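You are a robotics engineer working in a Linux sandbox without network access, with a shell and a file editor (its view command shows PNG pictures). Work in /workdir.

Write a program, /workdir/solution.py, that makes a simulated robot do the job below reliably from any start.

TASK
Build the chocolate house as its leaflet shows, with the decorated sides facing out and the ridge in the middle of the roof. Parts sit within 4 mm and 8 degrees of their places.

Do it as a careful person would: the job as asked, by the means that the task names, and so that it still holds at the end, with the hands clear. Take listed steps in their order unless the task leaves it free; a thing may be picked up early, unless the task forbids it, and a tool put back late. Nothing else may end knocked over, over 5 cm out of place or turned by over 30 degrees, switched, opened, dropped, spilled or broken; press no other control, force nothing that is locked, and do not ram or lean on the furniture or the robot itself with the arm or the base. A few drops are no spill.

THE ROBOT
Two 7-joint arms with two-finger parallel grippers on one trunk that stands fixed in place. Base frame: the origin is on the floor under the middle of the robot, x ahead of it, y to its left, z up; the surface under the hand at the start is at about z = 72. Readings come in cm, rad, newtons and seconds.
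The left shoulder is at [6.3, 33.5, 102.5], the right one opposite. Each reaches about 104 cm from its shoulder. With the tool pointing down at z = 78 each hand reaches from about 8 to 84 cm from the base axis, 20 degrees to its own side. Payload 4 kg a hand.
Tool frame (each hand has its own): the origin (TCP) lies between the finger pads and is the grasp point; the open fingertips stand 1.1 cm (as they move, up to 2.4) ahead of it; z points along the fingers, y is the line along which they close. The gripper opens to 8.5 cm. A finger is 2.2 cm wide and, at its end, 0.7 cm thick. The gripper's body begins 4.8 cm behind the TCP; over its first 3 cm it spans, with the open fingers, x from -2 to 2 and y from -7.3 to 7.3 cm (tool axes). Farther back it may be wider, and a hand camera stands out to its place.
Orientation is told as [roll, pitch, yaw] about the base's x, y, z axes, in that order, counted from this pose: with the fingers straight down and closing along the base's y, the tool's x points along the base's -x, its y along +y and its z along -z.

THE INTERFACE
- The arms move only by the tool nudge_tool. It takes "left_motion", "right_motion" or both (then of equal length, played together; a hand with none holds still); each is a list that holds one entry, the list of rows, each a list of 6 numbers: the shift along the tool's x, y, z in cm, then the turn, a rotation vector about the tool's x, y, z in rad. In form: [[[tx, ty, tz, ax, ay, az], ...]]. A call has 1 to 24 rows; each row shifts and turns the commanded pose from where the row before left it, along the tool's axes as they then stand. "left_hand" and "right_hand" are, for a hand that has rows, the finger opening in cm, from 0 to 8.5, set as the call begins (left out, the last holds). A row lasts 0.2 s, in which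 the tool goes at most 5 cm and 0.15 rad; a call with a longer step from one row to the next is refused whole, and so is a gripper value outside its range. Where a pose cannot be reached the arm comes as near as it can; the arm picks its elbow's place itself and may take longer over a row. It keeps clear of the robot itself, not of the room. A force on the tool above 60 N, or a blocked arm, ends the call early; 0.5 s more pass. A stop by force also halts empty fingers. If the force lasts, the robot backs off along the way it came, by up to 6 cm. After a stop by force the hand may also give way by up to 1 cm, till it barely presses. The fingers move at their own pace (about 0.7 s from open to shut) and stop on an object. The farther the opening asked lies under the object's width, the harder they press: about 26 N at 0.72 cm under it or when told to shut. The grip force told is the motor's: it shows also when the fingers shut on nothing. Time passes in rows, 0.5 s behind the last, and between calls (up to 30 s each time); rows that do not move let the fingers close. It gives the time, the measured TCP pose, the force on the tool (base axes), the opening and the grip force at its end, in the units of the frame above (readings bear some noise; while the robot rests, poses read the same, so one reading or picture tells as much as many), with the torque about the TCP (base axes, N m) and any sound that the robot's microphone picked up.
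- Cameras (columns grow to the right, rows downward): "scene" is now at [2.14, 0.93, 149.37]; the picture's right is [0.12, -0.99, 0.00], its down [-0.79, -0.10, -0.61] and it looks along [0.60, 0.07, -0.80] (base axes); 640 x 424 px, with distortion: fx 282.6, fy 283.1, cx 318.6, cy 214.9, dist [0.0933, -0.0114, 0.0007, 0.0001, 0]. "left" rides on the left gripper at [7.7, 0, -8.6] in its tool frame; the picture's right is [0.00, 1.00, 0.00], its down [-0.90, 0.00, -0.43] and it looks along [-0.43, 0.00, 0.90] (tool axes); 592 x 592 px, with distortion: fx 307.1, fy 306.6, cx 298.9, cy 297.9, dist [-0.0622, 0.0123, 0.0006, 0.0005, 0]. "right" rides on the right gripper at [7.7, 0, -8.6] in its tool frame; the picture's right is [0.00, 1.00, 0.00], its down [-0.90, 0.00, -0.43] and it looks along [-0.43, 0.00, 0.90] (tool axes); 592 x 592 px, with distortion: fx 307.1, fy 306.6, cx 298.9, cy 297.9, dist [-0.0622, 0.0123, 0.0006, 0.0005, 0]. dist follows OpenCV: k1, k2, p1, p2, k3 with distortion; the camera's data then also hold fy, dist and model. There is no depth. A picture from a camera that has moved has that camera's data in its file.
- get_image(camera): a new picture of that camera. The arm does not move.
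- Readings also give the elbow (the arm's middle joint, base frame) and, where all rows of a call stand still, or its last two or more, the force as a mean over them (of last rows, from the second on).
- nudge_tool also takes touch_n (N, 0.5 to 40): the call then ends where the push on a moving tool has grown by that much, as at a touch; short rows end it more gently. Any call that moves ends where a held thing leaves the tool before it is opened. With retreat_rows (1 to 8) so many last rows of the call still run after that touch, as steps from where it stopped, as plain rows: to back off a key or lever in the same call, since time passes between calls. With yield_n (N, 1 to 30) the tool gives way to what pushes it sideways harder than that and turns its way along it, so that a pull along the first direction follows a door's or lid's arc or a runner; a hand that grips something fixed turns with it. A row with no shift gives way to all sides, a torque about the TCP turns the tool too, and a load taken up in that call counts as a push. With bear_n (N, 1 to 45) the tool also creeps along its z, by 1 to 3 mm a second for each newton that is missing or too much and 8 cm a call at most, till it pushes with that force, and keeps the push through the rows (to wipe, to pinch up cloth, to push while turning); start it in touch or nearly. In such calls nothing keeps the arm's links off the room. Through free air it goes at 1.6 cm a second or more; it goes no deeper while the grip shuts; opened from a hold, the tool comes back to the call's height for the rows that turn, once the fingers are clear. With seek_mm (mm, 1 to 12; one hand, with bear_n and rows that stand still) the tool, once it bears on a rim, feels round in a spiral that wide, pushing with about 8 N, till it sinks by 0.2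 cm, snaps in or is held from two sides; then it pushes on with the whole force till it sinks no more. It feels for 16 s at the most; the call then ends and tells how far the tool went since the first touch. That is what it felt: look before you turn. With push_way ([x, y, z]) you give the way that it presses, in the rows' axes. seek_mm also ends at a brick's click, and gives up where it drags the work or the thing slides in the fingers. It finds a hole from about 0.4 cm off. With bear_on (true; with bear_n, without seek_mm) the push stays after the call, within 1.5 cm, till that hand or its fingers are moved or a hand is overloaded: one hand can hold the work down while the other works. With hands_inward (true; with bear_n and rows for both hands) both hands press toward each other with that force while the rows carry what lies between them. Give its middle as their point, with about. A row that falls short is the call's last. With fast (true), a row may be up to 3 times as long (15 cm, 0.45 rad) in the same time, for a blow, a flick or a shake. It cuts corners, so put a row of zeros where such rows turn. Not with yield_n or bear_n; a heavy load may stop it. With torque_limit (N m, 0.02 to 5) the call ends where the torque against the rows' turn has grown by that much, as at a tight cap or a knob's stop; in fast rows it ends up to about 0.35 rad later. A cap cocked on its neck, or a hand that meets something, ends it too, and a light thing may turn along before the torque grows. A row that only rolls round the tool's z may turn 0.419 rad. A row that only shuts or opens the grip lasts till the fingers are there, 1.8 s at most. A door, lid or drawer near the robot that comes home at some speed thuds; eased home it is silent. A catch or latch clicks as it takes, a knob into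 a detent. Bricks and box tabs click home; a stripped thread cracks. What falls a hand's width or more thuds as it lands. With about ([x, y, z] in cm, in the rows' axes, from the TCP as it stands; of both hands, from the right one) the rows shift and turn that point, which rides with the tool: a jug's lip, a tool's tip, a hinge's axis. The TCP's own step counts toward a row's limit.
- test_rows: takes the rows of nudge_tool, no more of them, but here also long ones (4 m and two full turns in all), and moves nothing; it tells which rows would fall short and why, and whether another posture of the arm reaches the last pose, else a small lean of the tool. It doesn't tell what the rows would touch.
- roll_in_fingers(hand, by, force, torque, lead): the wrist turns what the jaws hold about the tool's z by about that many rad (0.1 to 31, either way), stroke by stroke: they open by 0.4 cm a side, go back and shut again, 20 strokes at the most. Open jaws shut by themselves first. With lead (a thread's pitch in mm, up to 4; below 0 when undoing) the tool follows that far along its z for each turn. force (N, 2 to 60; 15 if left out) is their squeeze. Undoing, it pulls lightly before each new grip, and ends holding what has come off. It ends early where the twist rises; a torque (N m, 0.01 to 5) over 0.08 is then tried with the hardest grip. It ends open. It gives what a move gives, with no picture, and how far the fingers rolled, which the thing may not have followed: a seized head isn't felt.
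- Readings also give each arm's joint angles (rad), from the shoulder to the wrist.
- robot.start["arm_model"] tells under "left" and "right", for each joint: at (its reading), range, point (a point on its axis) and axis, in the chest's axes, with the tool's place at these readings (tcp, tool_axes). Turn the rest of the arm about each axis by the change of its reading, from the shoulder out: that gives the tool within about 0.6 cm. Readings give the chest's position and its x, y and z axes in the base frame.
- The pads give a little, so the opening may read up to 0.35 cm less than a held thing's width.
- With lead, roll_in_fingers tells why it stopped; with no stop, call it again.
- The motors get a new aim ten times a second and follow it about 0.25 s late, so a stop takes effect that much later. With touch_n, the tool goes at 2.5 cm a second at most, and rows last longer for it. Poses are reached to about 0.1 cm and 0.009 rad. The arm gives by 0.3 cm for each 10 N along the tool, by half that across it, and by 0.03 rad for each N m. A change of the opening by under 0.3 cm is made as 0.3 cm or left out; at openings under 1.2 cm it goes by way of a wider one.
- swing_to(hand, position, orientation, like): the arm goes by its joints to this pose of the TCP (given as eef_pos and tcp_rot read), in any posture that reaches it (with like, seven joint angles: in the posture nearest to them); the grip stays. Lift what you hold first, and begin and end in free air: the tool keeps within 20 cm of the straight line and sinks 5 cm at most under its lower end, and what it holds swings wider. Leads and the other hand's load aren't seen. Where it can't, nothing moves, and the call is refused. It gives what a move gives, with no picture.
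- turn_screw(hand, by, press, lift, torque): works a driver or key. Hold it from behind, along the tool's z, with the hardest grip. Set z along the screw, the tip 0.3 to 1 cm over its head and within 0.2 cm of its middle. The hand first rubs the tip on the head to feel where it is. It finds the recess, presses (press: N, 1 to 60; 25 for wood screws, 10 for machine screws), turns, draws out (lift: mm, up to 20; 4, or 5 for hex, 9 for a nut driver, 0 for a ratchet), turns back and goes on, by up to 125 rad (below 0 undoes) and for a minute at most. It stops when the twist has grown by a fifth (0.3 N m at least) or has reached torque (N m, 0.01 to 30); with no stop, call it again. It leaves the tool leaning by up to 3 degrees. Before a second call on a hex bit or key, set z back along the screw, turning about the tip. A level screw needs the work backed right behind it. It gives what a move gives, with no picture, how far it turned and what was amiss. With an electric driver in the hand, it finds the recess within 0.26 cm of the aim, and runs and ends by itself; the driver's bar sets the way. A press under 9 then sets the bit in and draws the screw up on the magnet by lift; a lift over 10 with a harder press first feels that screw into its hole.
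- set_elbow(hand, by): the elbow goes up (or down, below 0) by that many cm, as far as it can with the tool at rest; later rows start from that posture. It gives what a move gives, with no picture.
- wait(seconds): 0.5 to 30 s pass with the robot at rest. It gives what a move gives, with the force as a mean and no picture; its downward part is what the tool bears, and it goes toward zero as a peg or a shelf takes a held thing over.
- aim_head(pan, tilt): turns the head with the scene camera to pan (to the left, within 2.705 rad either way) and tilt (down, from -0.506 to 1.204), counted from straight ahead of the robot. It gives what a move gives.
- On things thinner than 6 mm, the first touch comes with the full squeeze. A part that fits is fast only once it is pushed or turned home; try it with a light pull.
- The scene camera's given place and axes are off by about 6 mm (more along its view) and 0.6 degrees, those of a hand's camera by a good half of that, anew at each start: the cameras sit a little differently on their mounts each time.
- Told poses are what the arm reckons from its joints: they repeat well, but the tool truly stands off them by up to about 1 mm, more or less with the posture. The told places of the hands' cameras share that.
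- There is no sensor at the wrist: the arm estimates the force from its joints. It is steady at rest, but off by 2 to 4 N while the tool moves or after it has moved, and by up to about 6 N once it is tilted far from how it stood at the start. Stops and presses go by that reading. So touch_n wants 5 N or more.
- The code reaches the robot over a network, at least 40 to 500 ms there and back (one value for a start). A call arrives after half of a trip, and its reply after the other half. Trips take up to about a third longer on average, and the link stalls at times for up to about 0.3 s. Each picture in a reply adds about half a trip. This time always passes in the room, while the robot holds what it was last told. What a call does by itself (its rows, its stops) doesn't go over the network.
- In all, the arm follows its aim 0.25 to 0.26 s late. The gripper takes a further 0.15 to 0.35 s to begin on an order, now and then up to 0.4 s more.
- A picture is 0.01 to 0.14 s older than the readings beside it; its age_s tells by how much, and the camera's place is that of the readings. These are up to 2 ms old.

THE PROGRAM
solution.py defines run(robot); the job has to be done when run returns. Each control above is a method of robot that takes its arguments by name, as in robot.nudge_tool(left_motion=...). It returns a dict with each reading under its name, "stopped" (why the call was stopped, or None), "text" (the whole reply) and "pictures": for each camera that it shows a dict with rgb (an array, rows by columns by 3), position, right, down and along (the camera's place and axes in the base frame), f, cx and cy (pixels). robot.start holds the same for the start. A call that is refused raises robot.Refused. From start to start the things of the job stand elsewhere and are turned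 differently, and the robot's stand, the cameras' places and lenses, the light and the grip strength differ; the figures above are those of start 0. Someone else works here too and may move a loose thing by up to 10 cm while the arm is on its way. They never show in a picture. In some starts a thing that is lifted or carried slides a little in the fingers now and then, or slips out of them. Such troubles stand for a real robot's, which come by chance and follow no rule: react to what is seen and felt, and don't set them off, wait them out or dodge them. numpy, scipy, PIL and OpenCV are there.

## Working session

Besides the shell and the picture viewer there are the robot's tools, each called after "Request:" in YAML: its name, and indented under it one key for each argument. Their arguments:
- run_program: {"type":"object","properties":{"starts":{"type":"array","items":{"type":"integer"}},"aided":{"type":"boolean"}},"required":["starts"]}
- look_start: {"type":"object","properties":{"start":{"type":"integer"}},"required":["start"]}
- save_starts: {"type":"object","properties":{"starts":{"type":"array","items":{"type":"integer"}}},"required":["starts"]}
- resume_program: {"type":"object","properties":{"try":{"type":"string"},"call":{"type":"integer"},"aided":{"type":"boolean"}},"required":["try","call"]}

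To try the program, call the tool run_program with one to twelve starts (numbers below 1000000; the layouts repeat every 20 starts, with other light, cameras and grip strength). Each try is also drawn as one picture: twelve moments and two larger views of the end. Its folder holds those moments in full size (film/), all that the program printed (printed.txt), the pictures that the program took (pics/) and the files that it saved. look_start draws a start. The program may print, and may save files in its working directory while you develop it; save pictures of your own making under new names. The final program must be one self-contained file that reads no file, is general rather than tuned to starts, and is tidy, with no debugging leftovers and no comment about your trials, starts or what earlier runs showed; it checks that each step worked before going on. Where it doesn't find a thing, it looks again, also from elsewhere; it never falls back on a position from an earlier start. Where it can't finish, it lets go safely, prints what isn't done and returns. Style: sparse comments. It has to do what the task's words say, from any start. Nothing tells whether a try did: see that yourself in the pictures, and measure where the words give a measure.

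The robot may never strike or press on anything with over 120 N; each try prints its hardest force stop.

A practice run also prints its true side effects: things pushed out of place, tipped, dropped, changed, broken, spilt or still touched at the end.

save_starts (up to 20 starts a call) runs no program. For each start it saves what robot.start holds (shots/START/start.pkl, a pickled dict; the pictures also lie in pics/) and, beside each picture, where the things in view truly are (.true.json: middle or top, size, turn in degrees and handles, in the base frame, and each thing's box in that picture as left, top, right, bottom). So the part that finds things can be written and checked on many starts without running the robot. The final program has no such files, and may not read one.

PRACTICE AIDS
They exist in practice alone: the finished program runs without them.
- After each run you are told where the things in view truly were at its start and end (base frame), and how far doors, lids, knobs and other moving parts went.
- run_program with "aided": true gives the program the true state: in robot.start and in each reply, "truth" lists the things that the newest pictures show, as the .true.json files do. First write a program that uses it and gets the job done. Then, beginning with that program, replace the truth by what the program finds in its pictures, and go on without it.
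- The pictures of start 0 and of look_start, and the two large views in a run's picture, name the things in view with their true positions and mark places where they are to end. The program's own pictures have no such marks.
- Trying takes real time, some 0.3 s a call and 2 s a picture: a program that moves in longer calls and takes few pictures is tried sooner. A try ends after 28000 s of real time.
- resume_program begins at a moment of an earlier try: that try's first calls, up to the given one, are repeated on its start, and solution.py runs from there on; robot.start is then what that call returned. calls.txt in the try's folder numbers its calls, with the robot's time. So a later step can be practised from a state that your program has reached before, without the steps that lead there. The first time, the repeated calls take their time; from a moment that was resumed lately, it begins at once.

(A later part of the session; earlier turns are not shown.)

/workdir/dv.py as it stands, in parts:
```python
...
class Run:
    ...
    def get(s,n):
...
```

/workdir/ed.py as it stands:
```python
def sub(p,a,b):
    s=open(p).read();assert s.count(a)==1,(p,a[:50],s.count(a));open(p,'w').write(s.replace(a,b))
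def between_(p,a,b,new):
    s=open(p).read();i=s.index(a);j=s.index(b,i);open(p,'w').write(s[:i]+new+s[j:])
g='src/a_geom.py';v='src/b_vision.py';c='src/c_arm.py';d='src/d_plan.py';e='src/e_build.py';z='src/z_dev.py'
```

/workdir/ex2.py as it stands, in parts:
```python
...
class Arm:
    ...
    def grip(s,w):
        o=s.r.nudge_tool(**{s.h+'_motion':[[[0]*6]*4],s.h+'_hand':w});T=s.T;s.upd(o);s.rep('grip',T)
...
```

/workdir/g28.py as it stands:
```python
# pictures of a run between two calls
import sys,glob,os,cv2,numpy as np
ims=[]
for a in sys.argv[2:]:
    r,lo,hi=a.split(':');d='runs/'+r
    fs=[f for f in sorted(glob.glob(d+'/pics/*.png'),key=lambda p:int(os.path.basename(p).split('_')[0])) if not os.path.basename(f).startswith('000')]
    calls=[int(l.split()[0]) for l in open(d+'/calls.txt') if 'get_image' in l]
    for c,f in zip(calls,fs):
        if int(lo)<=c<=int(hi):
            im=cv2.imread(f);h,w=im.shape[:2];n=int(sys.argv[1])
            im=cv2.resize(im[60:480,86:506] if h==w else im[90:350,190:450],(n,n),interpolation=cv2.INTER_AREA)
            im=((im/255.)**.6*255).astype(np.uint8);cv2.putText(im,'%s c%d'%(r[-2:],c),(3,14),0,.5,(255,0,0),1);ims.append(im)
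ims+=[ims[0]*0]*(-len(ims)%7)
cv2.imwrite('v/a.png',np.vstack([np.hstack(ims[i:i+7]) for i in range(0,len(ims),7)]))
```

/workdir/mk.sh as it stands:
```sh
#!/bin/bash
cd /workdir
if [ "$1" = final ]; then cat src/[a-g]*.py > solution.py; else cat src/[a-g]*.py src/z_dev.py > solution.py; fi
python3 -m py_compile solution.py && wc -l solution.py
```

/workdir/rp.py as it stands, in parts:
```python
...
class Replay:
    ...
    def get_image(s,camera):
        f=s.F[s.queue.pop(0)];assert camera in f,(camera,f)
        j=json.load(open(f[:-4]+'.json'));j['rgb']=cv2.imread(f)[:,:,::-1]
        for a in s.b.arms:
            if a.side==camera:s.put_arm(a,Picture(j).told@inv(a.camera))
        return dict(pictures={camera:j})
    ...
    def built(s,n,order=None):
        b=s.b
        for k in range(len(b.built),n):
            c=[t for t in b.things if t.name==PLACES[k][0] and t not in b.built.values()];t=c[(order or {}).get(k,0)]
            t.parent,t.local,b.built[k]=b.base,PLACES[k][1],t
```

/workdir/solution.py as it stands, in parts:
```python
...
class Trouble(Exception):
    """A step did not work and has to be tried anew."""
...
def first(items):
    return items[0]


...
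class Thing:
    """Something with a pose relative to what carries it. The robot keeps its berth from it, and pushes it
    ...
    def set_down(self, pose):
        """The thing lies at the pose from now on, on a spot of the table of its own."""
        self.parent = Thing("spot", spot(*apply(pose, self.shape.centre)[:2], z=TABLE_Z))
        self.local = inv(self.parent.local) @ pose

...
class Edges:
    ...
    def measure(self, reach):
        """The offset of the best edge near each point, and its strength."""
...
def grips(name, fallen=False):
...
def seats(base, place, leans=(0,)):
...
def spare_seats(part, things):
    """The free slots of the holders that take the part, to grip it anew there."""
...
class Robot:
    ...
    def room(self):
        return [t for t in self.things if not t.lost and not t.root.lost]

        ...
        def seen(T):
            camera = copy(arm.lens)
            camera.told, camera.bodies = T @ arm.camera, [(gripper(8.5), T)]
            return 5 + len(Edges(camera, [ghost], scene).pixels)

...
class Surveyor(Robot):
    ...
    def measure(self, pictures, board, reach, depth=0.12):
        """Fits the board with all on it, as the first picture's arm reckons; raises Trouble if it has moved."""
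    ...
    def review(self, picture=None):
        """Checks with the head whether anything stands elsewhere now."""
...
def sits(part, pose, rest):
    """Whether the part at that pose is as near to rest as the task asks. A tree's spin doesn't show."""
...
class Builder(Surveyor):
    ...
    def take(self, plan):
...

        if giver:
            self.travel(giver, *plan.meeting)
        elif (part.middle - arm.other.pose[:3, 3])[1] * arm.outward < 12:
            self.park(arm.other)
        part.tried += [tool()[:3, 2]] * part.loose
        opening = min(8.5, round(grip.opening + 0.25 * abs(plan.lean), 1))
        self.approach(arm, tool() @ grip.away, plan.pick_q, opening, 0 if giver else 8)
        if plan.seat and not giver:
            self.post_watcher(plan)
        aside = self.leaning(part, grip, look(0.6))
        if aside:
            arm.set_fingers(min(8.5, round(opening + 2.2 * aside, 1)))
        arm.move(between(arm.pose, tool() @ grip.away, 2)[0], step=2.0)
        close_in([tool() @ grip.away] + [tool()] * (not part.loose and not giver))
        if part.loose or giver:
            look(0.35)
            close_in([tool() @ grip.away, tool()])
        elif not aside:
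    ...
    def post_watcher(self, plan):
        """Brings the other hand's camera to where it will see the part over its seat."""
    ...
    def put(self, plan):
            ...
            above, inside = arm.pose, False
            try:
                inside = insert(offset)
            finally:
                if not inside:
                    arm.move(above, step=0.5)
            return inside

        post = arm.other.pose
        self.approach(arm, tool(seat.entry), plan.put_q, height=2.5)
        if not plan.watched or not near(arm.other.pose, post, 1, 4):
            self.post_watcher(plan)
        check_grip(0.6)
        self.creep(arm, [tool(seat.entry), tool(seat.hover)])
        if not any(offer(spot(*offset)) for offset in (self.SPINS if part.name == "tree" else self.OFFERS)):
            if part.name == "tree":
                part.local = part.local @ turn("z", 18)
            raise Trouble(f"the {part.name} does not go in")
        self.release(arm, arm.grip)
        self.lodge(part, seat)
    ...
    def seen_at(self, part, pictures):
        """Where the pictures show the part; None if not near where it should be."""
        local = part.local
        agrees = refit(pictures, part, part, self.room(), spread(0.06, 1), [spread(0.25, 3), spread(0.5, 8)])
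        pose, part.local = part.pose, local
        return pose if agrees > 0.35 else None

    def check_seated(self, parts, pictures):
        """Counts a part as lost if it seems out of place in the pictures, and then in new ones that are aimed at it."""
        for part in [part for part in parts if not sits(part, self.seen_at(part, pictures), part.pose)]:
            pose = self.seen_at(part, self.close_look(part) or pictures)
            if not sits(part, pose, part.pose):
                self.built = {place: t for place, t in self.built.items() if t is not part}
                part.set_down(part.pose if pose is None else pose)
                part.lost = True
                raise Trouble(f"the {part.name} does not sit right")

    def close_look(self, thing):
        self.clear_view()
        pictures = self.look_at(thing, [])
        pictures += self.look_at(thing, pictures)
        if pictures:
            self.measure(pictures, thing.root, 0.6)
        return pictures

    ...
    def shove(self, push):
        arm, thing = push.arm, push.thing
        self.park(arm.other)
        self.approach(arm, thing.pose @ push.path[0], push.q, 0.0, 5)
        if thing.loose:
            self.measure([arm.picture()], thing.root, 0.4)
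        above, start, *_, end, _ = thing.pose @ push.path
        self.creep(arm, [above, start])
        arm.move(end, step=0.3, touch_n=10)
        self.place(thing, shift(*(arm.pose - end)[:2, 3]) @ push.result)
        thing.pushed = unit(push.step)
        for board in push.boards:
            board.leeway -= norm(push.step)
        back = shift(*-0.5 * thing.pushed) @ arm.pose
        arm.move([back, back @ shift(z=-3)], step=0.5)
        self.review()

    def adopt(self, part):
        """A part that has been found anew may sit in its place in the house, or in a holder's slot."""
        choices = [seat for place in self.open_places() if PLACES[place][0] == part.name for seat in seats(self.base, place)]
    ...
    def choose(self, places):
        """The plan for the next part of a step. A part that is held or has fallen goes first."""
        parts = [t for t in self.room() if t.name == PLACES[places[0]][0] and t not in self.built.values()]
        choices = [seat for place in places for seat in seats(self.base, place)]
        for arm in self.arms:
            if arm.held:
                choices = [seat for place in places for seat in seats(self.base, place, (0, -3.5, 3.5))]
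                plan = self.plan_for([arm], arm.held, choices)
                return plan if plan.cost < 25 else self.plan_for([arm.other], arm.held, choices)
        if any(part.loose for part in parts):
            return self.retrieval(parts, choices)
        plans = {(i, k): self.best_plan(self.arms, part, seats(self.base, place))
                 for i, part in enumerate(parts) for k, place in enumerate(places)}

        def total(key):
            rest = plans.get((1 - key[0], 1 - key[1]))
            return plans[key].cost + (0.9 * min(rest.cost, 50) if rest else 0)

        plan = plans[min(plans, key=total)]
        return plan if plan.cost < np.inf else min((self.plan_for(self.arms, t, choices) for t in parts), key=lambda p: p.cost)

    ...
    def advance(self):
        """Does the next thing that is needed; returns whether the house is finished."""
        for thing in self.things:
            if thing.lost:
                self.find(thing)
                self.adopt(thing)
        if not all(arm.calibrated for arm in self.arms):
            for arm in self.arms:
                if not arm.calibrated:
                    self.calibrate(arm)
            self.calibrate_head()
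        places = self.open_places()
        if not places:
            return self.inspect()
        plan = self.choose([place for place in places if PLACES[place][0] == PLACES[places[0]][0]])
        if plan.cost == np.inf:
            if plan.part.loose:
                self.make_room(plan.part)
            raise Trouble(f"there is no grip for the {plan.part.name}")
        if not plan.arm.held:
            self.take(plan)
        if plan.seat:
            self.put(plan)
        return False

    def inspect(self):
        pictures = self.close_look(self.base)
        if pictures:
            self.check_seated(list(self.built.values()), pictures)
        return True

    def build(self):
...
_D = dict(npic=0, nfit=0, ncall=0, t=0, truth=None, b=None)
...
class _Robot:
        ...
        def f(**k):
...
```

Request:
run_program:
  starts: [65,69,71,72,73,55]
  aided: true

```text
start 65: the program ran to its end; ended at 1100 s after 439 calls; force stops 0; side effects: none; picture: runs/030_start65/film.png
truly, at the start (base frame, cm): chocolate house base middle [58.9, 0.9, 72.8], turned -87.0 degrees; chocolate gable middle [66.2, -20.6, 78.0], turned -83.0 degrees; chocolate gable middle [59.2, -21.4, 78.0], turned -83.0 degrees; chocolate wall middle [52.3, -22.3, 75.6], turned -83.0 degrees; chocolate wall middle [45.3, -23.1, 75.6], turned -83.0 degrees; chocolate door middle [56.3, 23.1, 75.3], turned -70.0 degrees; chocolate tree middle [49.8, 20.3, 76.4], turned -70.0 degrees; chocolate tree middle [43.7, 26.3, 76.4], turned -70.0 degrees; chocolate fence middle [53.6, 30.7, 74.7], turned -70.0 degrees; chocolate fence middle [48.7, 28.9, 74.7], turned -70.0 degrees; chocolate roof slab middle [66.6, 32.0, 76.2], turned -70.0 degrees; chocolate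 roof slab middle [60.5, 29.8, 76.2], turned -70.0 degrees; chocolate ridge middle [43.7, 5.5, 74.2], turned 15.0 degrees; wall holder middle [55.8, -21.8, 72.8], turned -83.0 degrees; roof holder middle [56.0, 28.1, 72.8], turned -70.0 degrees; wide stock bag middle [52.0, 61.0, 76.0], turned 86.0 degrees
truly, at the end (base frame, cm): chocolate house base middle [58.9, 0.9, 72.8], turned -87.0 degrees; chocolate gable middle [65.6, 1.3, 78.0], turned 93.0 degrees; chocolate gable middle [56.2, 0.7, 78.0], turned -87.0 degrees; chocolate wall middle [60.7, 5.2, 75.6], turned -176.0 degrees; chocolate door middle [55.1, 0.7, 75.3], turned -87.0 degrees; chocolate tree middle [56.8, -7.4, 76.4], turned -177.0 degrees; chocolate tree middle [55.8, 8.9, 76.4], turned 3.0 degrees; chocolate fence middle [51.7, 5.7, 74.7], turned -87.0 degrees; chocolate fence middle [52.3, -4.7, 74.7], turned 94.0 degrees; chocolate roof slab middle [61.1, -1.6, 80.7], turned 4.0 degrees; chocolate roof slab middle [60.7, 3.6, 80.7], turned -176.0 degrees; chocolate ridge middle [60.9, 1.0, 84.8], turned -86.0 degrees; wide stock bag middle [52.0, 61.0, 76.0], turned 86.0 degrees; roof holder middle [55.9, 28.1, 72.8], turned -70.0 degrees
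[185] DROP early roof slab; [238] DROP early roof slab; .[304] MOVE base 5.7; [316] put: the base has moved
DEV built 12 calls 439 pics 160 sim 1100s real 1171s cpu 250s

start 69: the program ran to its end; ended at 1270 s after 515 calls; force stops 0; side effects: none; picture: runs/030_start69/film.png
truly, at the start (base frame, cm): chocolate house base middle [46.1, 6.9, 72.8], turned 86.0 degrees; chocolate gable middle [52.3, -14.2, 78.0], turned -62.0 degrees; chocolate gable middle [46.1, -17.5, 78.0], turned -62.0 degrees; chocolate wall middle [39.9, -20.8, 75.6], turned -62.0 degrees; chocolate wall middle [33.7, -24.1, 75.6], turned -62.0 degrees; chocolate door middle [40.6, 27.6, 75.3], turned -85.0 degrees; chocolate tree middle [33.6, 26.5, 76.4], turned -85.0 degrees; chocolate tree middle [29.2, 33.9, 76.4], turned -85.0 degrees; chocolate fence middle [39.9, 35.6, 74.7], turned -85.0 degrees; chocolate fence middle [34.7, 35.1, 74.7], turned -85.0 degrees; chocolate roof slab middle [52.8, 33.6, 76.2], turned -85.0 degrees; chocolate roof slab middle [46.3, 32.9, 76.2], turned -85.0 degrees; chocolate ridge middle [27.8, 6.4, 74.2], turned -31.0 degrees; chocolate house leaflet middle [71.8, 30.0, 85.3], turned -83.0 degrees; wall holder middle [43.0, -19.2, 72.8], turned -62.0 degrees; roof holder middle [41.6, 32.5, 72.8], turned -85.0 degrees
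truly, at the end (base frame, cm): chocolate house base middle [46.1, 6.9, 72.8], turned 86.0 degrees; chocolate gable middle [39.4, 7.3, 78.0], turned -94.0 degrees; chocolate gable middle [48.8, 6.7, 78.0], turned 86.0 degrees; chocolate wall middle [43.8, 2.9, 75.6], turned -4.0 degrees; chocolate door middle [49.9, 6.7, 75.3], turned 86.0 degrees; chocolate tree middle [48.1, -1.5, 76.4], turned 176.0 degrees; chocolate tree middle [49.2, 14.9, 76.4], turned -4.0 degrees; chocolate fence middle [52.6, 1.3, 74.7], turned -94.0 degrees; chocolate fence middle [53.3, 11.6, 74.7], turned -94.0 degrees; chocolate roof slab middle [44.0, 4.5, 80.7], turned -4.0 degrees; chocolate roof slab middle [44.3, 9.6, 80.7], turned 176.0 degrees; chocolate ridge middle [44.2, 7.0, 84.8], turned 86.0 degrees; wide stock bag middle [37.0, 66.0, 76.0], turned 86.0 degrees; roof holder middle [41.5, 32.5, 72.8], turned -85.0 degrees; wall holder middle [43.0, -19.2, 72.8], turned -62.0 degrees
[43] travel: the wall slipped out of the fingers
..REVIEW lost wall; [177] slid wall [-0.05  0.01  0.3 ] [0.  0.2 0. ]
[213] MOVE wall holder 9.0; [219] take: the wall holder has moved
[282] DROP early roof slab; [337] DROP early roof slab; .[365] slid roof slab [0.1  0.06 0.84] [-0. -1. -0.]
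DEV built 12 calls 515 pics 175 sim 1270s real 1334s cpu 325s

start 71: the program ran to its end; ended at 2173 s after 824 calls; force stops 0; side effects: none; picture: runs/030_start71/film.png
truly, at the start (base frame, cm): chocolate house base middle [46.9, 7.8, 72.8], turned -102.0 degrees; chocolate gable middle [51.8, -18.2, 78.0], turned -87.0 degrees; chocolate gable middle [44.8, -18.6, 78.0], turned -87.0 degrees; chocolate wall middle [37.8, -18.9, 75.6], turned -87.0 degrees; chocolate wall middle [30.8, -19.2, 75.6], turned -87.0 degrees; chocolate door middle [41.8, 28.6, 75.3], turned -85.0 degrees; chocolate tree middle [34.8, 27.6, 76.4], turned -85.0 degrees; chocolate tree middle [30.5, 35.0, 76.4], turned -85.0 degrees; chocolate fence middle [41.2, 36.6, 74.7], turned -85.0 degrees; chocolate fence middle [36.0, 36.1, 74.7], turned -85.0 degrees; chocolate roof slab middle [54.0, 34.4, 76.2], turned -85.0 degrees; chocolate roof slab middle [47.6, 33.9, 76.2], turned -85.0 degrees; chocolate ridge middle [27.0, 13.8, 74.2], turned -172.0 degrees; wall holder middle [41.3, -18.7, 72.8], turned -87.0 degrees; roof holder middle [42.8, 33.5, 72.8], turned -85.0 degrees; chocolate house leaflet middle [72.7, 31.2, 85.3], turned -81.0 degrees
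truly, at the end (base frame, cm): chocolate house base middle [47.1, 4.9, 72.8], turned -103.0 degrees; chocolate gable middle [44.0, 5.6, 78.0], turned -103.0 degrees; chocolate gable middle [53.9, 3.3, 78.0], turned 77.0 degrees; chocolate wall middle [49.9, 8.3, 75.7], turned 167.0 degrees; chocolate wall middle [48.1, 0.4, 75.6], turned -13.0 degrees; chocolate door middle [43.3, 5.7, 75.3], turned -103.0 degrees; chocolate tree middle [40.9, -3.7, 77.3], turned 44.0 degrees; chocolate tree middle [30.5, 34.9, 76.4], turned -85.0 degrees; chocolate fence middle [41.2, 36.5, 74.7], turned -85.0 degrees; chocolate fence middle [36.0, 36.1, 74.7], turned -85.0 degrees; chocolate roof slab middle [51.7, 10.7, 76.6], turned -103.0 degrees; chocolate roof slab middle [45.1, -5.6, 73.7], turned 71.0 degrees; chocolate ridge middle [43.6, -12.3, 74.7], turned 81.0 degrees; wide stock bag middle [37.0, 66.0, 76.0], turned 86.0 degrees; roof holder middle [42.9, 33.5, 72.8], turned -85.0 degrees; wall holder middle [41.4, -19.0, 72.8], turned -88.0 degrees
[99] slid gable [0.02 0.07 0.77] [-0.  -0.2  0. ]
[179] DROP early roof slab; [234] DROP early roof slab; .[301] MOVE base 8.5; [313] put: the base has moved
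[318] slid tree [0.25 0.1  0.2 ] [ 0.  -8.1 -0. ]
[320] put: the left hand touched something
[330] slid tree [ 0.04 -0.01 -0.02] [ 0.  -4.7 -0. ]
.[341] slid tree [0.01 0.08 0.13] [ 0.  -3.7 -0. ]
[341] put: the tree has slid in the fingers
[399] check_seated: the tree does not sit right
REVIEW lost tree; [495] put: the tree does not go in
.[578] put: the right hand touched something
..[707] put: the tree does not go in
.[792] put: the right hand touched something
....Not finished: the right hand touched something. Not in place: tree, tree, fence, fence.
DEV built 8 calls 824 pics 327 sim 2173s real 2793s cpu 750s

start 72: the program ran to its end; ended at 1130 s after 469 calls; force stops 0; side effects: none; picture: runs/030_start72/film.png
truly, at the start (base frame, cm): chocolate house base middle [60.2, 3.8, 72.8], turned -103.0 degrees; chocolate gable middle [65.1, -18.4, 78.0], turned -77.0 degrees; chocolate gable middle [58.2, -20.0, 78.0], turned -77.0 degrees; chocolate wall middle [51.4, -21.6, 75.6], turned -77.0 degrees; chocolate wall middle [44.6, -23.2, 75.6], turned -77.0 degrees; chocolate door middle [53.1, 23.6, 75.3], turned -83.0 degrees; chocolate tree middle [46.1, 22.2, 76.4], turned -83.0 degrees; chocolate tree middle [41.4, 29.4, 76.4], turned -83.0 degrees; chocolate fence middle [52.1, 31.5, 74.7], turned -83.0 degrees; chocolate fence middle [46.9, 30.8, 74.7], turned -83.0 degrees; chocolate roof slab middle [65.0, 29.9, 76.2], turned -83.0 degrees; chocolate roof slab middle [58.6, 29.1, 76.2], turned -83.0 degrees; chocolate ridge middle [43.7, 4.3, 74.2], turned 7.0 degrees; wall holder middle [54.8, -20.8, 72.8], turned -77.0 degrees; roof holder middle [53.9, 28.5, 72.8], turned -83.0 degrees; chocolate house leaflet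 middle [87.1, 26.1, 85.3], turned -88.0 degrees
truly, at the end (base frame, cm): chocolate house base middle [60.2, 3.8, 72.8], turned -103.0 degrees; chocolate gable middle [66.7, 2.3, 78.0], turned 77.0 degrees; chocolate gable middle [57.5, 4.4, 78.0], turned -103.0 degrees; chocolate wall middle [61.2, -0.7, 75.6], turned -13.0 degrees; chocolate door middle [56.4, 4.7, 75.3], turned -103.0 degrees; chocolate tree middle [55.8, -3.6, 76.4], turned 167.0 degrees; chocolate tree middle [59.5, 12.4, 76.4], turned -13.0 degrees; chocolate fence middle [52.3, 0.3, 74.7], turned -103.0 degrees; chocolate fence middle [54.6, 10.4, 74.7], turned -103.0 degrees; chocolate roof slab middle [61.6, 0.8, 80.7], turned -13.0 degrees; chocolate roof slab middle [62.7, 5.9, 80.7], turned 167.0 degrees; chocolate ridge middle [62.2, 3.4, 84.8], turned -103.0 degrees; wide stock bag middle [52.0, 61.0, 76.0], turned 86.0 degrees; roof holder middle [53.8, 28.5, 72.8], turned -83.0 degrees
[47] slid wall [0.01 0.1  1.52] [0.  0.1 0. ]
[73] travel: the wall slipped out of the fingers
[118] slid wall [-0.19  0.11  0.18] [ 0.   5.1 -0.1]
[129] MOVE wall holder 4.5; [133] take: the wall holder has moved
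[236] DROP early roof slab; [288] DROP early roof slab; .DEV built 12 calls 469 pics 166 sim 1130s real 1186s cpu 265s

start 73: the program ran to its end; ended at 944 s after 423 calls; force stops 0; side effects: none; picture: runs/030_start73/film.png
truly, at the start (base frame, cm): chocolate house base middle [51.5, -3.0, 72.8], turned -89.0 degrees; chocolate gable middle [67.3, -34.9, 78.0], turned -107.0 degrees; chocolate gable middle [60.6, -32.9, 78.0], turned -107.0 degrees; chocolate wall middle [53.9, -30.9, 75.6], turned -107.0 degrees; chocolate wall middle [47.2, -28.9, 75.6], turned -107.0 degrees; chocolate door middle [49.2, 15.7, 75.3], turned -76.0 degrees; chocolate tree middle [42.4, 13.6, 76.4], turned -76.0 degrees; chocolate tree middle [36.9, 20.1, 76.4], turned -76.0 degrees; chocolate fence middle [47.2, 23.5, 74.7], turned -76.0 degrees; chocolate fence middle [42.2, 22.2, 74.7], turned -76.0 degrees; chocolate roof slab middle [60.3, 23.5, 76.2], turned -76.0 degrees; chocolate roof slab middle [54.0, 21.9, 76.2], turned -76.0 degrees; chocolate ridge middle [38.0, -0.4, 74.2], turned 176.0 degrees; chocolate house leaflet middle [77.1, 19.9, 85.3], turned -89.0 degrees; roof holder middle [49.4, 20.7, 72.8], turned -76.0 degrees; wall holder middle [57.3, -31.9, 72.8], turned -107.0 degrees
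truly, at the end (base frame, cm): chocolate house base middle [51.5, -3.0, 72.8], turned -89.0 degrees; chocolate gable middle [48.8, -3.0, 78.0], turned -89.0 degrees; chocolate wall middle [53.6, -7.2, 75.6], turned 1.0 degrees; chocolate door middle [47.7, -3.1, 75.3], turned -89.0 degrees; chocolate tree middle [49.0, -11.3, 76.4], turned -89.0 degrees; chocolate tree middle [48.7, 5.1, 76.4], turned 1.0 degrees; chocolate fence middle [44.5, 2.0, 74.7], turned 91.0 degrees; chocolate fence middle [44.7, -8.3, 74.7], turned -89.0 degrees; chocolate roof slab middle [53.6, -5.6, 80.7], turned 1.0 degrees; chocolate roof slab middle [53.5, -0.4, 80.7], turned -179.0 degrees; chocolate ridge middle [53.4, -3.0, 84.8], turned 91.0 degrees; wide stock bag middle [47.0, 51.0, 76.0], turned 86.0 degrees; green tea sachet middle [45.5, 66.9, 72.3], turned 111.0 degrees; tub lid middle [42.0, 75.5, 77.4], turned 127.0 degrees; wall holder middle [57.3, -31.9, 72.8], turned -106.0 degrees; food tub middle [42.0, 75.5, 74.6], turned 127.0 degrees
[110] MOVE wall holder 6.4; [117] take: the wall holder has moved
[178] DROP early roof slab; [230] DROP early roof slab; .DEV built 12 calls 423 pics 149 sim 944s real 1016s cpu 229s

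start 55: the program ran to its end; ended at 997 s after 451 calls; force stops 0; side effects: none; picture: runs/030_start55/film.png
truly, at the start (base frame, cm): chocolate house base middle [62.5, -4.3, 72.8], turned 5.0 degrees; chocolate gable middle [80.3, -29.0, 78.0], turned -89.0 degrees; chocolate gable middle [73.3, -29.1, 78.0], turned -89.0 degrees; chocolate wall middle [66.3, -29.2, 75.6], turned -89.0 degrees; chocolate wall middle [59.3, -29.4, 75.6], turned -89.0 degrees; chocolate door middle [59.9, 14.9, 75.3], turned -80.0 degrees; chocolate tree middle [53.0, 13.3, 76.4], turned -80.0 degrees; chocolate tree middle [48.0, 20.2, 76.4], turned -80.0 degrees; chocolate fence middle [58.5, 22.8, 74.7], turned -80.0 degrees; chocolate fence middle [53.3, 21.9, 74.7], turned -80.0 degrees; chocolate roof slab middle [71.5, 21.9, 76.2], turned -80.0 degrees; chocolate roof slab middle [65.1, 20.7, 76.2], turned -80.0 degrees; chocolate ridge middle [44.0, -20.3, 74.2], turned -178.0 degrees; roof holder middle [60.4, 19.9, 72.8], turned -80.0 degrees; wall holder middle [69.8, -29.2, 72.8], turned -89.0 degrees
truly, at the end (base frame, cm): chocolate house base middle [62.5, -4.2, 72.8], turned 4.0 degrees; chocolate gable middle [62.7, -6.8, 78.0], turned 4.0 degrees; chocolate gable middle [62.0, 2.5, 78.0], turned -176.0 degrees; chocolate wall middle [58.2, -2.5, 75.6], turned -86.0 degrees; chocolate wall middle [66.6, -1.9, 75.6], turned 94.0 degrees; chocolate tree middle [70.8, -6.2, 76.4], turned 94.0 degrees; chocolate tree middle [54.5, -7.4, 76.4], turned 95.0 degrees; chocolate fence middle [57.9, -11.5, 74.7], turned -176.0 degrees; chocolate fence middle [68.2, -10.7, 74.7], turned 4.0 degrees; chocolate roof slab middle [64.9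, -2.0, 80.7], turned 94.0 degrees; chocolate roof slab middle [59.8, -2.3, 80.7], turned -86.0 degrees; chocolate ridge middle [62.3, -2.2, 84.8], turned 4.0 degrees; wide stock bag middle [57.0, 51.0, 76.0], turned 86.0 degrees; tub lid middle [52.1, 75.5, 77.4], turned 127.0 degrees; green tea sachet middle [55.6, 66.9, 72.3], turned 111.0 degrees; food tub middle [52.1, 75.5, 74.6], turned 127.0 degrees
[62] MOVE base 4.6; [76] put: the base has moved
[198] DROP early roof slab; [251] DROP early roof slab; .DEV built 12 calls 451 pics 154 sim 997s real 1070s cpu 227s
```

```bash
cd /workdir && grep -E "^\[(30[89]|31[0-9]|32[0-3]) " runs/030_start71/log.txt | grep -v -E "fit#.* tree [0-9]+/[0-9]+ \|" | cut -c1-210 | head -50; OMP_NUM_THREADS=1 python g28.py 400 030_start71:300:325
```

```text
[308 787s]     nudge l 4 [35.32 27.64 76.94] d [0. 0. 0.] err [ 0.02 -0.01  0.04] 0.2 q [ 0.22  0.65  0.18  2.12 -0.32  0.66 -0.01] w 3.47 F [-1.2, -1.1, 3.9] 
[309 789s]     nudge l 3 [35.34 27.65 78.37] d [0.  0.  1.5] err [ 0.02  0.01 -0.07] 0.1 q [ 0.23  0.61  0.19  2.11 -0.3   0.7  -0.02] w 3.47 F [-0.2, -0.5, 4.1] 
[309 789s] PUT#787 tree base [-8.2 -2.6  0. ] q [ 0.15  0.73 -0.06  1.97 -0.51  0.46 -1.24] FACE 0.52
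[309 789s]   travel#788 left [47.15 13.37 81.  ] q [ 0.35  0.6   0.08  1.96 -0.57  0.53 -1.56]
[310 790s]     nudge l 2 [35.3  27.65 80.86] d [0.  0.  2.5] err [-0.04  0.   -0.01] 0.1 q [ 0.24  0.55  0.21  2.1  -0.27  0.77 -0.05] w 3.47 F [0.5, -1.0, 3.7] 
[311 794s]     nudge l 12 [47.13 13.36 80.99] d [ 11.85 -14.28   0.14] err [-0.02 -0.01 -0.01] 0.4 q [ 0.61  0.63  0.45  1.96 -0.86  0.67 -1.29] w 3.44 F [-1.8, 2.6, 3.4] 
[313 794s]  fit#791 [107, 108] 0.15 base 124/772  slab 7/78  slab 2/28 door 17/81 wall 2/94 wall 4/21 gable 5/30 gab | base [ 0.03 -0.03  0.04] [-0.1 -0.1 -0.3]; slack [ 0.03  0.16 -0.27] [-0.1  0.  -0.1]
[313 794s]  fit#792 [107] 0.16 base 40/233  slab 1/13 wall 8/44 gable 1/16 ridge 0/1 | base [-2.17 -1.12 -0.05] [ 0.  -0.1  1.9]
[313 794s]  fit#793 [108] 0.15 base 99/574  slab 4/78  slab 2/23 door 12/80 wall 19/119 gable 2/22 gable 17/124 | slack [ 0.12 -0.03  0.25] [ 0.1 -0.1  0.2]
[313 794s]  fit#794 [107, 108] 0.18 base 164/813  slab 6/78  slab 5/37 door 16/80 wall 17/118 wall 10/44 gable 3/38  | base [-0.05 -0.04  0.05] [0.  0.1 0.4]; slack [0.04 0.06 0.03] [ 0.   0.1 -0.1]
[313 794s]  fit#796 [107, 108] 0.51 base 639/1034  slab 39/100  slab 0/1 door 10/24 wall 47/122 wall 9/27 gable 7/24 | base [ 0.02  0.05 -0.  ] [-0.  -0.   0.7]
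[313 794s]  fit#797 [107, 108] 0.34 base 301/684  slab 3/19  slab 15/88 wall 12/49 wall 25/103 gable 3/31 gable 3/18 | base [0.09 0.12 0.  ] [ 0.  -0.  -1.1]
[313 794s] LOCATE#795 11.4s base 0.51 [47.32  6.71 72.83] [ 0.97 -0.23 -0.  ] TRUE off [-0.08  0.01  0.03] yaw -103.0/-103 tilt 0/0
[313 794s] TROUBLE in put the base has moved
[313 794s] CHOOSE#798 0.0s
[313 794s] PUT#799 tree base [-8.2 -2.6  0. ] q [ 0.18  0.71 -0.05  1.94 -0.47  0.51 -1.31] FACE 0.21
[313 794s]   travel#800 left [45.88 19.87 81.05] q [ 0.1   0.6  -0.03  1.97 -0.43  0.61 -1.27]
[314 806s]     nudge l 3 [47.17 13.35 86.  ] d [ 0. -0.  5.] err [ 0.04 -0.01  0.01] 0.2 q [ 0.66  0.54  0.53  1.92 -0.74  0.78 -1.42] w 3.44 F [1.9, 1.0, 2.7] 
[315 808s]     nudge l 5 [45.74 19.83 81.04] d [-1.29  6.52 -4.95] err [-0.14 -0.04 -0.01] 0.7 q [ 0.41  0.62  0.4   1.98 -0.77  0.74 -0.96] w 3.44 F [-2.6, -0.9, 3.4] 
[315 808s]   travel#801 right [38.58  1.41 94.62] q [ 0.6   0.23 -0.06  2.28 -1.7   0.24 -1.12]
[316 811s]     nudge r 3 [38.53  1.41 94.56] d [-4.1   4.45  0.04] err [-0.05 -0.   -0.06] 0.3 q [ 0.38  0.25 -0.32  2.27 -1.75  0.17 -1.06] w 8.51 F [-1.7, 2.1, 0.1] 
[316 811s]   watch 4.5s True [32.85 -8.53 96.23]
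[316 811s] POSTED True
[318 811s]  fit#804 [109, 110] 0.64 base 549/662  slab 23/91  slab 0/16 door 57/73 wall 81/124 wall 0/8 gable 18/22  | base [-0.04  0.    0.06] [0.1 0.2 0. ]; slack [ 0.18  0.15 -0.05] [ 0.1 -0.3  0.1]
[318 811s]  fit#805 [109] 0.66 base 121/161  slab 5/10  slab 0/4 wall 0/7 gable 1/2 | base [-0.04 -0.    0.07] [ 0.1  0.1 -0.1]
[318 811s]  fit#806 [110] 0.63 base 435/500  slab 16/80  slab 0/12 door 55/73 wall 83/124 gable 16/20 gable 54/ | slack [ 0.18  0.18 -0.02] [ 0.1 -0.3  0.2]
[318 811s]  fit#807 [109, 110] 0.65 base 550/663  slab 27/90  slab 0/16 door 57/73 wall 86/124 wall 0/8 gable 18/22  | base [-0.01  0.   -0.  ] [-0.  0.  0.]; slack [ 0.03  0.03 -0.01] [ 0.  -0.  -0.1]
[318 811s]  fit#809 [109, 110] 0.62 base 510/666  slab 25/90  slab 1/18 door 57/73 wall 89/124 wall 0/6 gable 18/22  | base [0.   0.01 0.  ] [-0.  -0.   0.3]
[318 811s]  fit#810 [109, 110] 0.41 base 289/562  slab 1/6  slab 17/70 wall 0/6 wall 52/124 gable 0/13 gable 10/19 r | base [ 0.01 -0.11  0.  ] [-0.  -0.   0.5]
[318 811s] LOCATE#808 6.9s base 0.62 [47.35  6.76 72.83] [ 0.97 -0.23  0.  ] TRUE off [-0.05  0.06  0.03] yaw -103.0/-103 tilt 0/0
[318 811s]  REFIT 0.75 tree  [0.25 0.1  0.2 ] [ 0.  -8.1 -0. ] TRUE off [0.04 0.05 0.04] yaw -12.0/-12 tilt 8/8
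[318 811s]  HOLD#811 SLID [0.25 0.1  0.2 ] [ 0.  -8.1 -0. ] TRUE off [0.04 0.05 0.04] yaw -12.0/-12 tilt 8/8
[319 826s]     nudge l 11 [46.4  16.6  79.29] d [ 0.81 -4.34 -2.42] err [-0.17  1.09  0.7 ] 0.5 q [ 0.64  0.67  0.49  1.93 -0.68  0.68 -1.2 ] w 3.44 F [-0.2, -0.2, 3.9] stopped in row 10 (left hand): the force 
[320 828s]     nudge l 4 [45.95 18.24 79.99] d [-0.32  1.62  0.86] err [-0.13  0.01 -0.16] 0.5 q [ 0.52  0.64  0.44  1.96 -0.72  0.7  -1.08] w 3.44 F [-1.1, -1.5, 3.2] 
[320 828s] TROUBLE in put the left hand touched something
[320 828s] REVIEW
[321 829s]     nudge r 1 [38.53  1.41 94.57] d [ 0. -0.  0.] err [-0.  0.  0.] 0.0 q [ 0.38  0.25 -0.32  2.27 -1.75  0.17 -1.07] w 8.51 F [-1.5, 2.0, 0.2] 
[322 835s]     nudge r 24 [ 42.09 -39.17 102.98] d [  3.54 -40.53   8.46] err [ 0.02 -0.05 -0.05] 0.1 q [-0.21  0.11  0.13  1.81 -0.22  1.17 -0.09] w 8.51 F [-1.3, 1.5, -0.2] 
[323 837s]     nudge r 3 [ 37.19 -47.95 104.73] d [-4.96 -8.77  1.7 ] err [ 0.06 -0.01  0.05] 0.1 q [-0.28  0.1   0.19  1.75 -0.02  1.29  0.03] w 8.51 F [0.4, 1.2, -0.6] 
```

View /workdir/v/a.png

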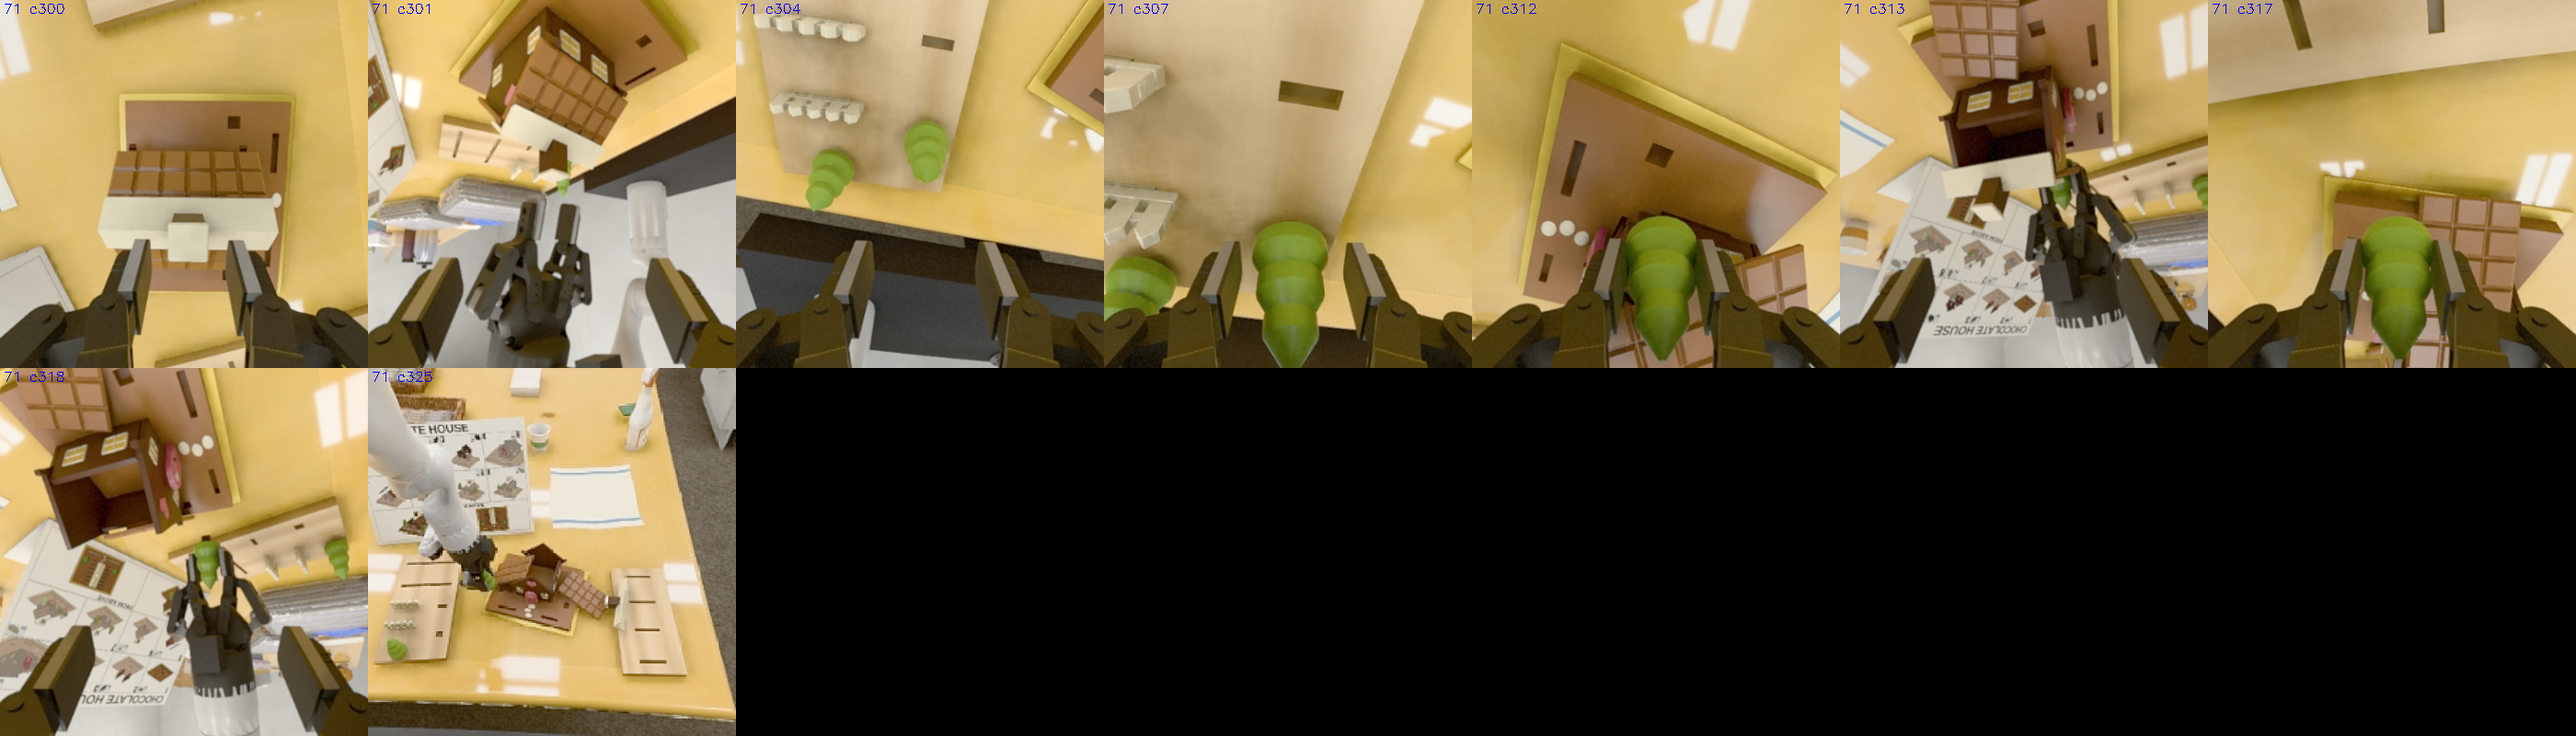

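```bash
cd /workdir && export OMP_NUM_THREADS=1 && cat > e1.py <<'E'
from ed import *
sub(e,'''        if plan.seat and not giver:
            self.post_watcher(plan)
''','''        if plan.seat and not giver:
            self.post_watcher(plan)
''')
sub(e,'''        post = arm.other.pose
''','''        post = arm.other.pose
        if plan.watched:
            self.measure([arm.other.picture()], seat.board, 0.3)
''')
between_(e,"    def check_seated(","    def close_look",'''    def check_seated(self, parts, pictures):
        """Counts a part as lost if it seems out of place in the pictures, and then in new ones that are aimed at it."""
        for part in [part for part in parts if not sits(part, self.seen_at(part, pictures), part.pose)]:
            pose = self.seen_at(part, self.close_look(part) or pictures)
            if not sits(part, pose, part.pose):
                self.built = {place: t for place, t in self.built.items() if t is not part}
                part.set_down(part.pose if pose is None else pose)
                part.lost = True
        for part in parts:
            if part.lost:
                raise Trouble(f"the {part.name} does not sit right")

''')
sub(e,'''        """The plan for the next part of a step. A part that is held or has fallen goes first."""
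''','''        """The plan for the next part of a step. A part that is held or has fallen goes first; one that is held
        out of turn goes back into a holder."""
''')
sub(e,'''                choices = [seat for place in places for seat in seats(self.base, place, (0, -3.5, 3.5))]
''','''                choices = [seat for place in places for seat in seats(self.base, place, (0, -3.5, 3.5))]
                if arm.held not in parts:
                    choices = spare_seats(arm.held, self.room())
''')
sub(e,'''                    self.review()
                if self.advance():''','''                    self.review()
                if trouble and tries[stage] % 5 == 0 and not any(thing.lost for thing in self.things):
                    self.inspect()
                if self.advance():''')
sub(e,'''        if not places:
            return self.inspect()
''','''        if not places:
            self.inspect()
            return True
''')
sub(e,'''            self.check_seated(list(self.built.values()), pictures)
        return True
''','''            self.check_seated(list(self.built.values()), pictures)
''')
E
python e1.py; cat > x_res2.py <<'E'

_i0 = Builder.__init__
def _init(s, robot):
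    for h in ("left", "right"): robot.start["pictures"][h] = robot.r.get_image(camera=h)["pictures"][h]; _D["npic"] += 1
    _i0(s, robot)
    for t, (n, par, L) in zip(s.things, STATE["things"]):
        t.lost = False; s.seen.add(t); t.local = np.array(L)
        if par == "base": t.parent = s.base
        if par == "pads":
            a = s.arms[0]; t.parent = Thing("pads", np.array(STATE["pads"]), a.hand); a.held = t
            a.grip = min(grips("tree"), key=lambda g: abs(g.pose - STATE["grip"]).sum())
    s.built = {k: s.things[i] for k, i in STATE["built"]}; s.head.local = np.array(STATE["head"])
    for a, m in zip(s.arms, STATE["mounts"]): a.mount.local = np.array(m); a.calibrated = True
    class O:
        picture = s.arms[0].lens
        def strange(s, P): return P[:, 0].mean() < 32
    s.outset = O(); O.__call__ = lambda s: 0
Builder.__init__ = _init
E
python - <<'E' >> x_res2.py
from dv import *
r=Run('030_start71');b=r.get(799)['b'];a=b.arms[0];f=lambda T:T.round(9).tolist()
print('STATE =',dict(things=[(t.name,t.parent and t.parent.name,f(t.local)) for t in b.things],pads=f(a.held.parent.local),grip=f(a.grip.pose),built=[(k,b.things.index(t)) for k,t in b.built.items()],head=f(b.head.local),mounts=[f(x.mount.local) for x in b.arms]))
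E
./mk.sh; cat x_res2.py >> solution.py
```

```text
2167 solution.py
```

Request:
resume_program:
  try: "030_start71"
  call: 316
  aided: true

```text
start 71: the program ran to its end; ended at 3274 s after 855 calls; force stops 0; side effects: none; picture: runs/031_start71/film.png
truly, at the start (base frame, cm): chocolate house base middle [46.9, 7.8, 72.8], turned -102.0 degrees; chocolate gable middle [51.8, -18.2, 78.0], turned -87.0 degrees; chocolate gable middle [44.8, -18.6, 78.0], turned -87.0 degrees; chocolate wall middle [37.8, -18.9, 75.6], turned -87.0 degrees; chocolate wall middle [30.8, -19.2, 75.6], turned -87.0 degrees; chocolate door middle [41.8, 28.6, 75.3], turned -85.0 degrees; chocolate tree middle [34.8, 27.6, 76.4], turned -85.0 degrees; chocolate tree middle [30.5, 35.0, 76.4], turned -85.0 degrees; chocolate fence middle [41.2, 36.6, 74.7], turned -85.0 degrees; chocolate fence middle [36.0, 36.1, 74.7], turned -85.0 degrees; chocolate roof slab middle [54.0, 34.4, 76.2], turned -85.0 degrees; chocolate roof slab middle [47.6, 33.9, 76.2], turned -85.0 degrees; chocolate ridge middle [27.0, 13.8, 74.2], turned -172.0 degrees; wall holder middle [41.3, -18.7, 72.8], turned -87.0 degrees; roof holder middle [42.8, 33.5, 72.8], turned -85.0 degrees; chocolate house leaflet middle [72.7, 31.2, 85.3], turned -81.0 degrees
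truly, at the end (base frame, cm): chocolate house base middle [47.3, 6.6, 72.8], turned -103.0 degrees; chocolate gable middle [44.6, 7.2, 78.0], turned -103.0 degrees; chocolate gable middle [53.8, 5.1, 78.0], turned 77.0 degrees; chocolate wall middle [48.3, 2.1, 75.6], turned -13.0 degrees; chocolate door middle [43.5, 7.5, 75.3], turned -103.0 degrees; chocolate tree middle [46.5, 15.2, 76.4], turned -103.0 degrees; chocolate tree middle [42.9, -0.8, 76.4], turned 167.0 degrees; chocolate fence middle [39.4, 3.0, 74.7], turned 77.0 degrees; chocolate fence middle [41.7, 13.2, 74.7], turned 77.0 degrees; chocolate roof slab middle [49.8, 8.7, 80.7], turned 167.0 degrees; chocolate roof slab middle [48.5, 3.7, 80.7], turned -13.0 degrees; chocolate ridge middle [49.0, 6.2, 84.8], turned -103.0 degrees; wide stock bag middle [37.0, 66.0, 76.0], turned 86.0 degrees; roof holder middle [42.9, 33.4, 72.8], turned -85.0 degrees; wall holder middle [41.4, -18.7, 72.8], turned -87.0 degrees
[3] slid tree [ 0.21 -0.06  0.17] [ 0.  -5.7 -0. ]
[5] put: the left hand touched something
[8] slid tree [0.11 0.08 0.05] [ 0.  -6.5 -0. ]
...[56] check_seated: the roof slab does not sit right
[95] slid tree [-0.13 -0.09  0.43] [ 0.  -4.6 -0. ]
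[181] advance: there is no grip for the roof slab
.REVIEW lost roof slab; [208] PUSH roof slab [-1.7   1.05] []; .[226] PUSH roof slab [-1.8   0.87] []; .[263] PUSH roof slab [-1.88  0.68] []; .REVIEW lost roof slab; [299] slid roof slab [-0.09  0.1  -0.04] [-0.   4.1  0. ]
[389] slid tree [ 0.1  -0.    0.78] [-0.   0.3  0. ]
[458] put: the tree does not go in
.[553] slid tree [0.05 0.04 0.39] [ 0.   5.3 -0. ]
[556] slid tree [-0.07  0.02 -0.09] [-0.  -7.9  0. ]
[582] slid tree [-0.08 -0.06  0.21] [ 0.   8.1 -0. ]
[595] slid tree [ 0.07  0.01 -0.08] [ 0.  -6.9  0. ]
.[676] slid tree [0.04 0.01 0.35] [0.  0.9 0. ]
..DEV built 12 calls 853 pics 350 sim 3274s real 3352s cpu 953s
```

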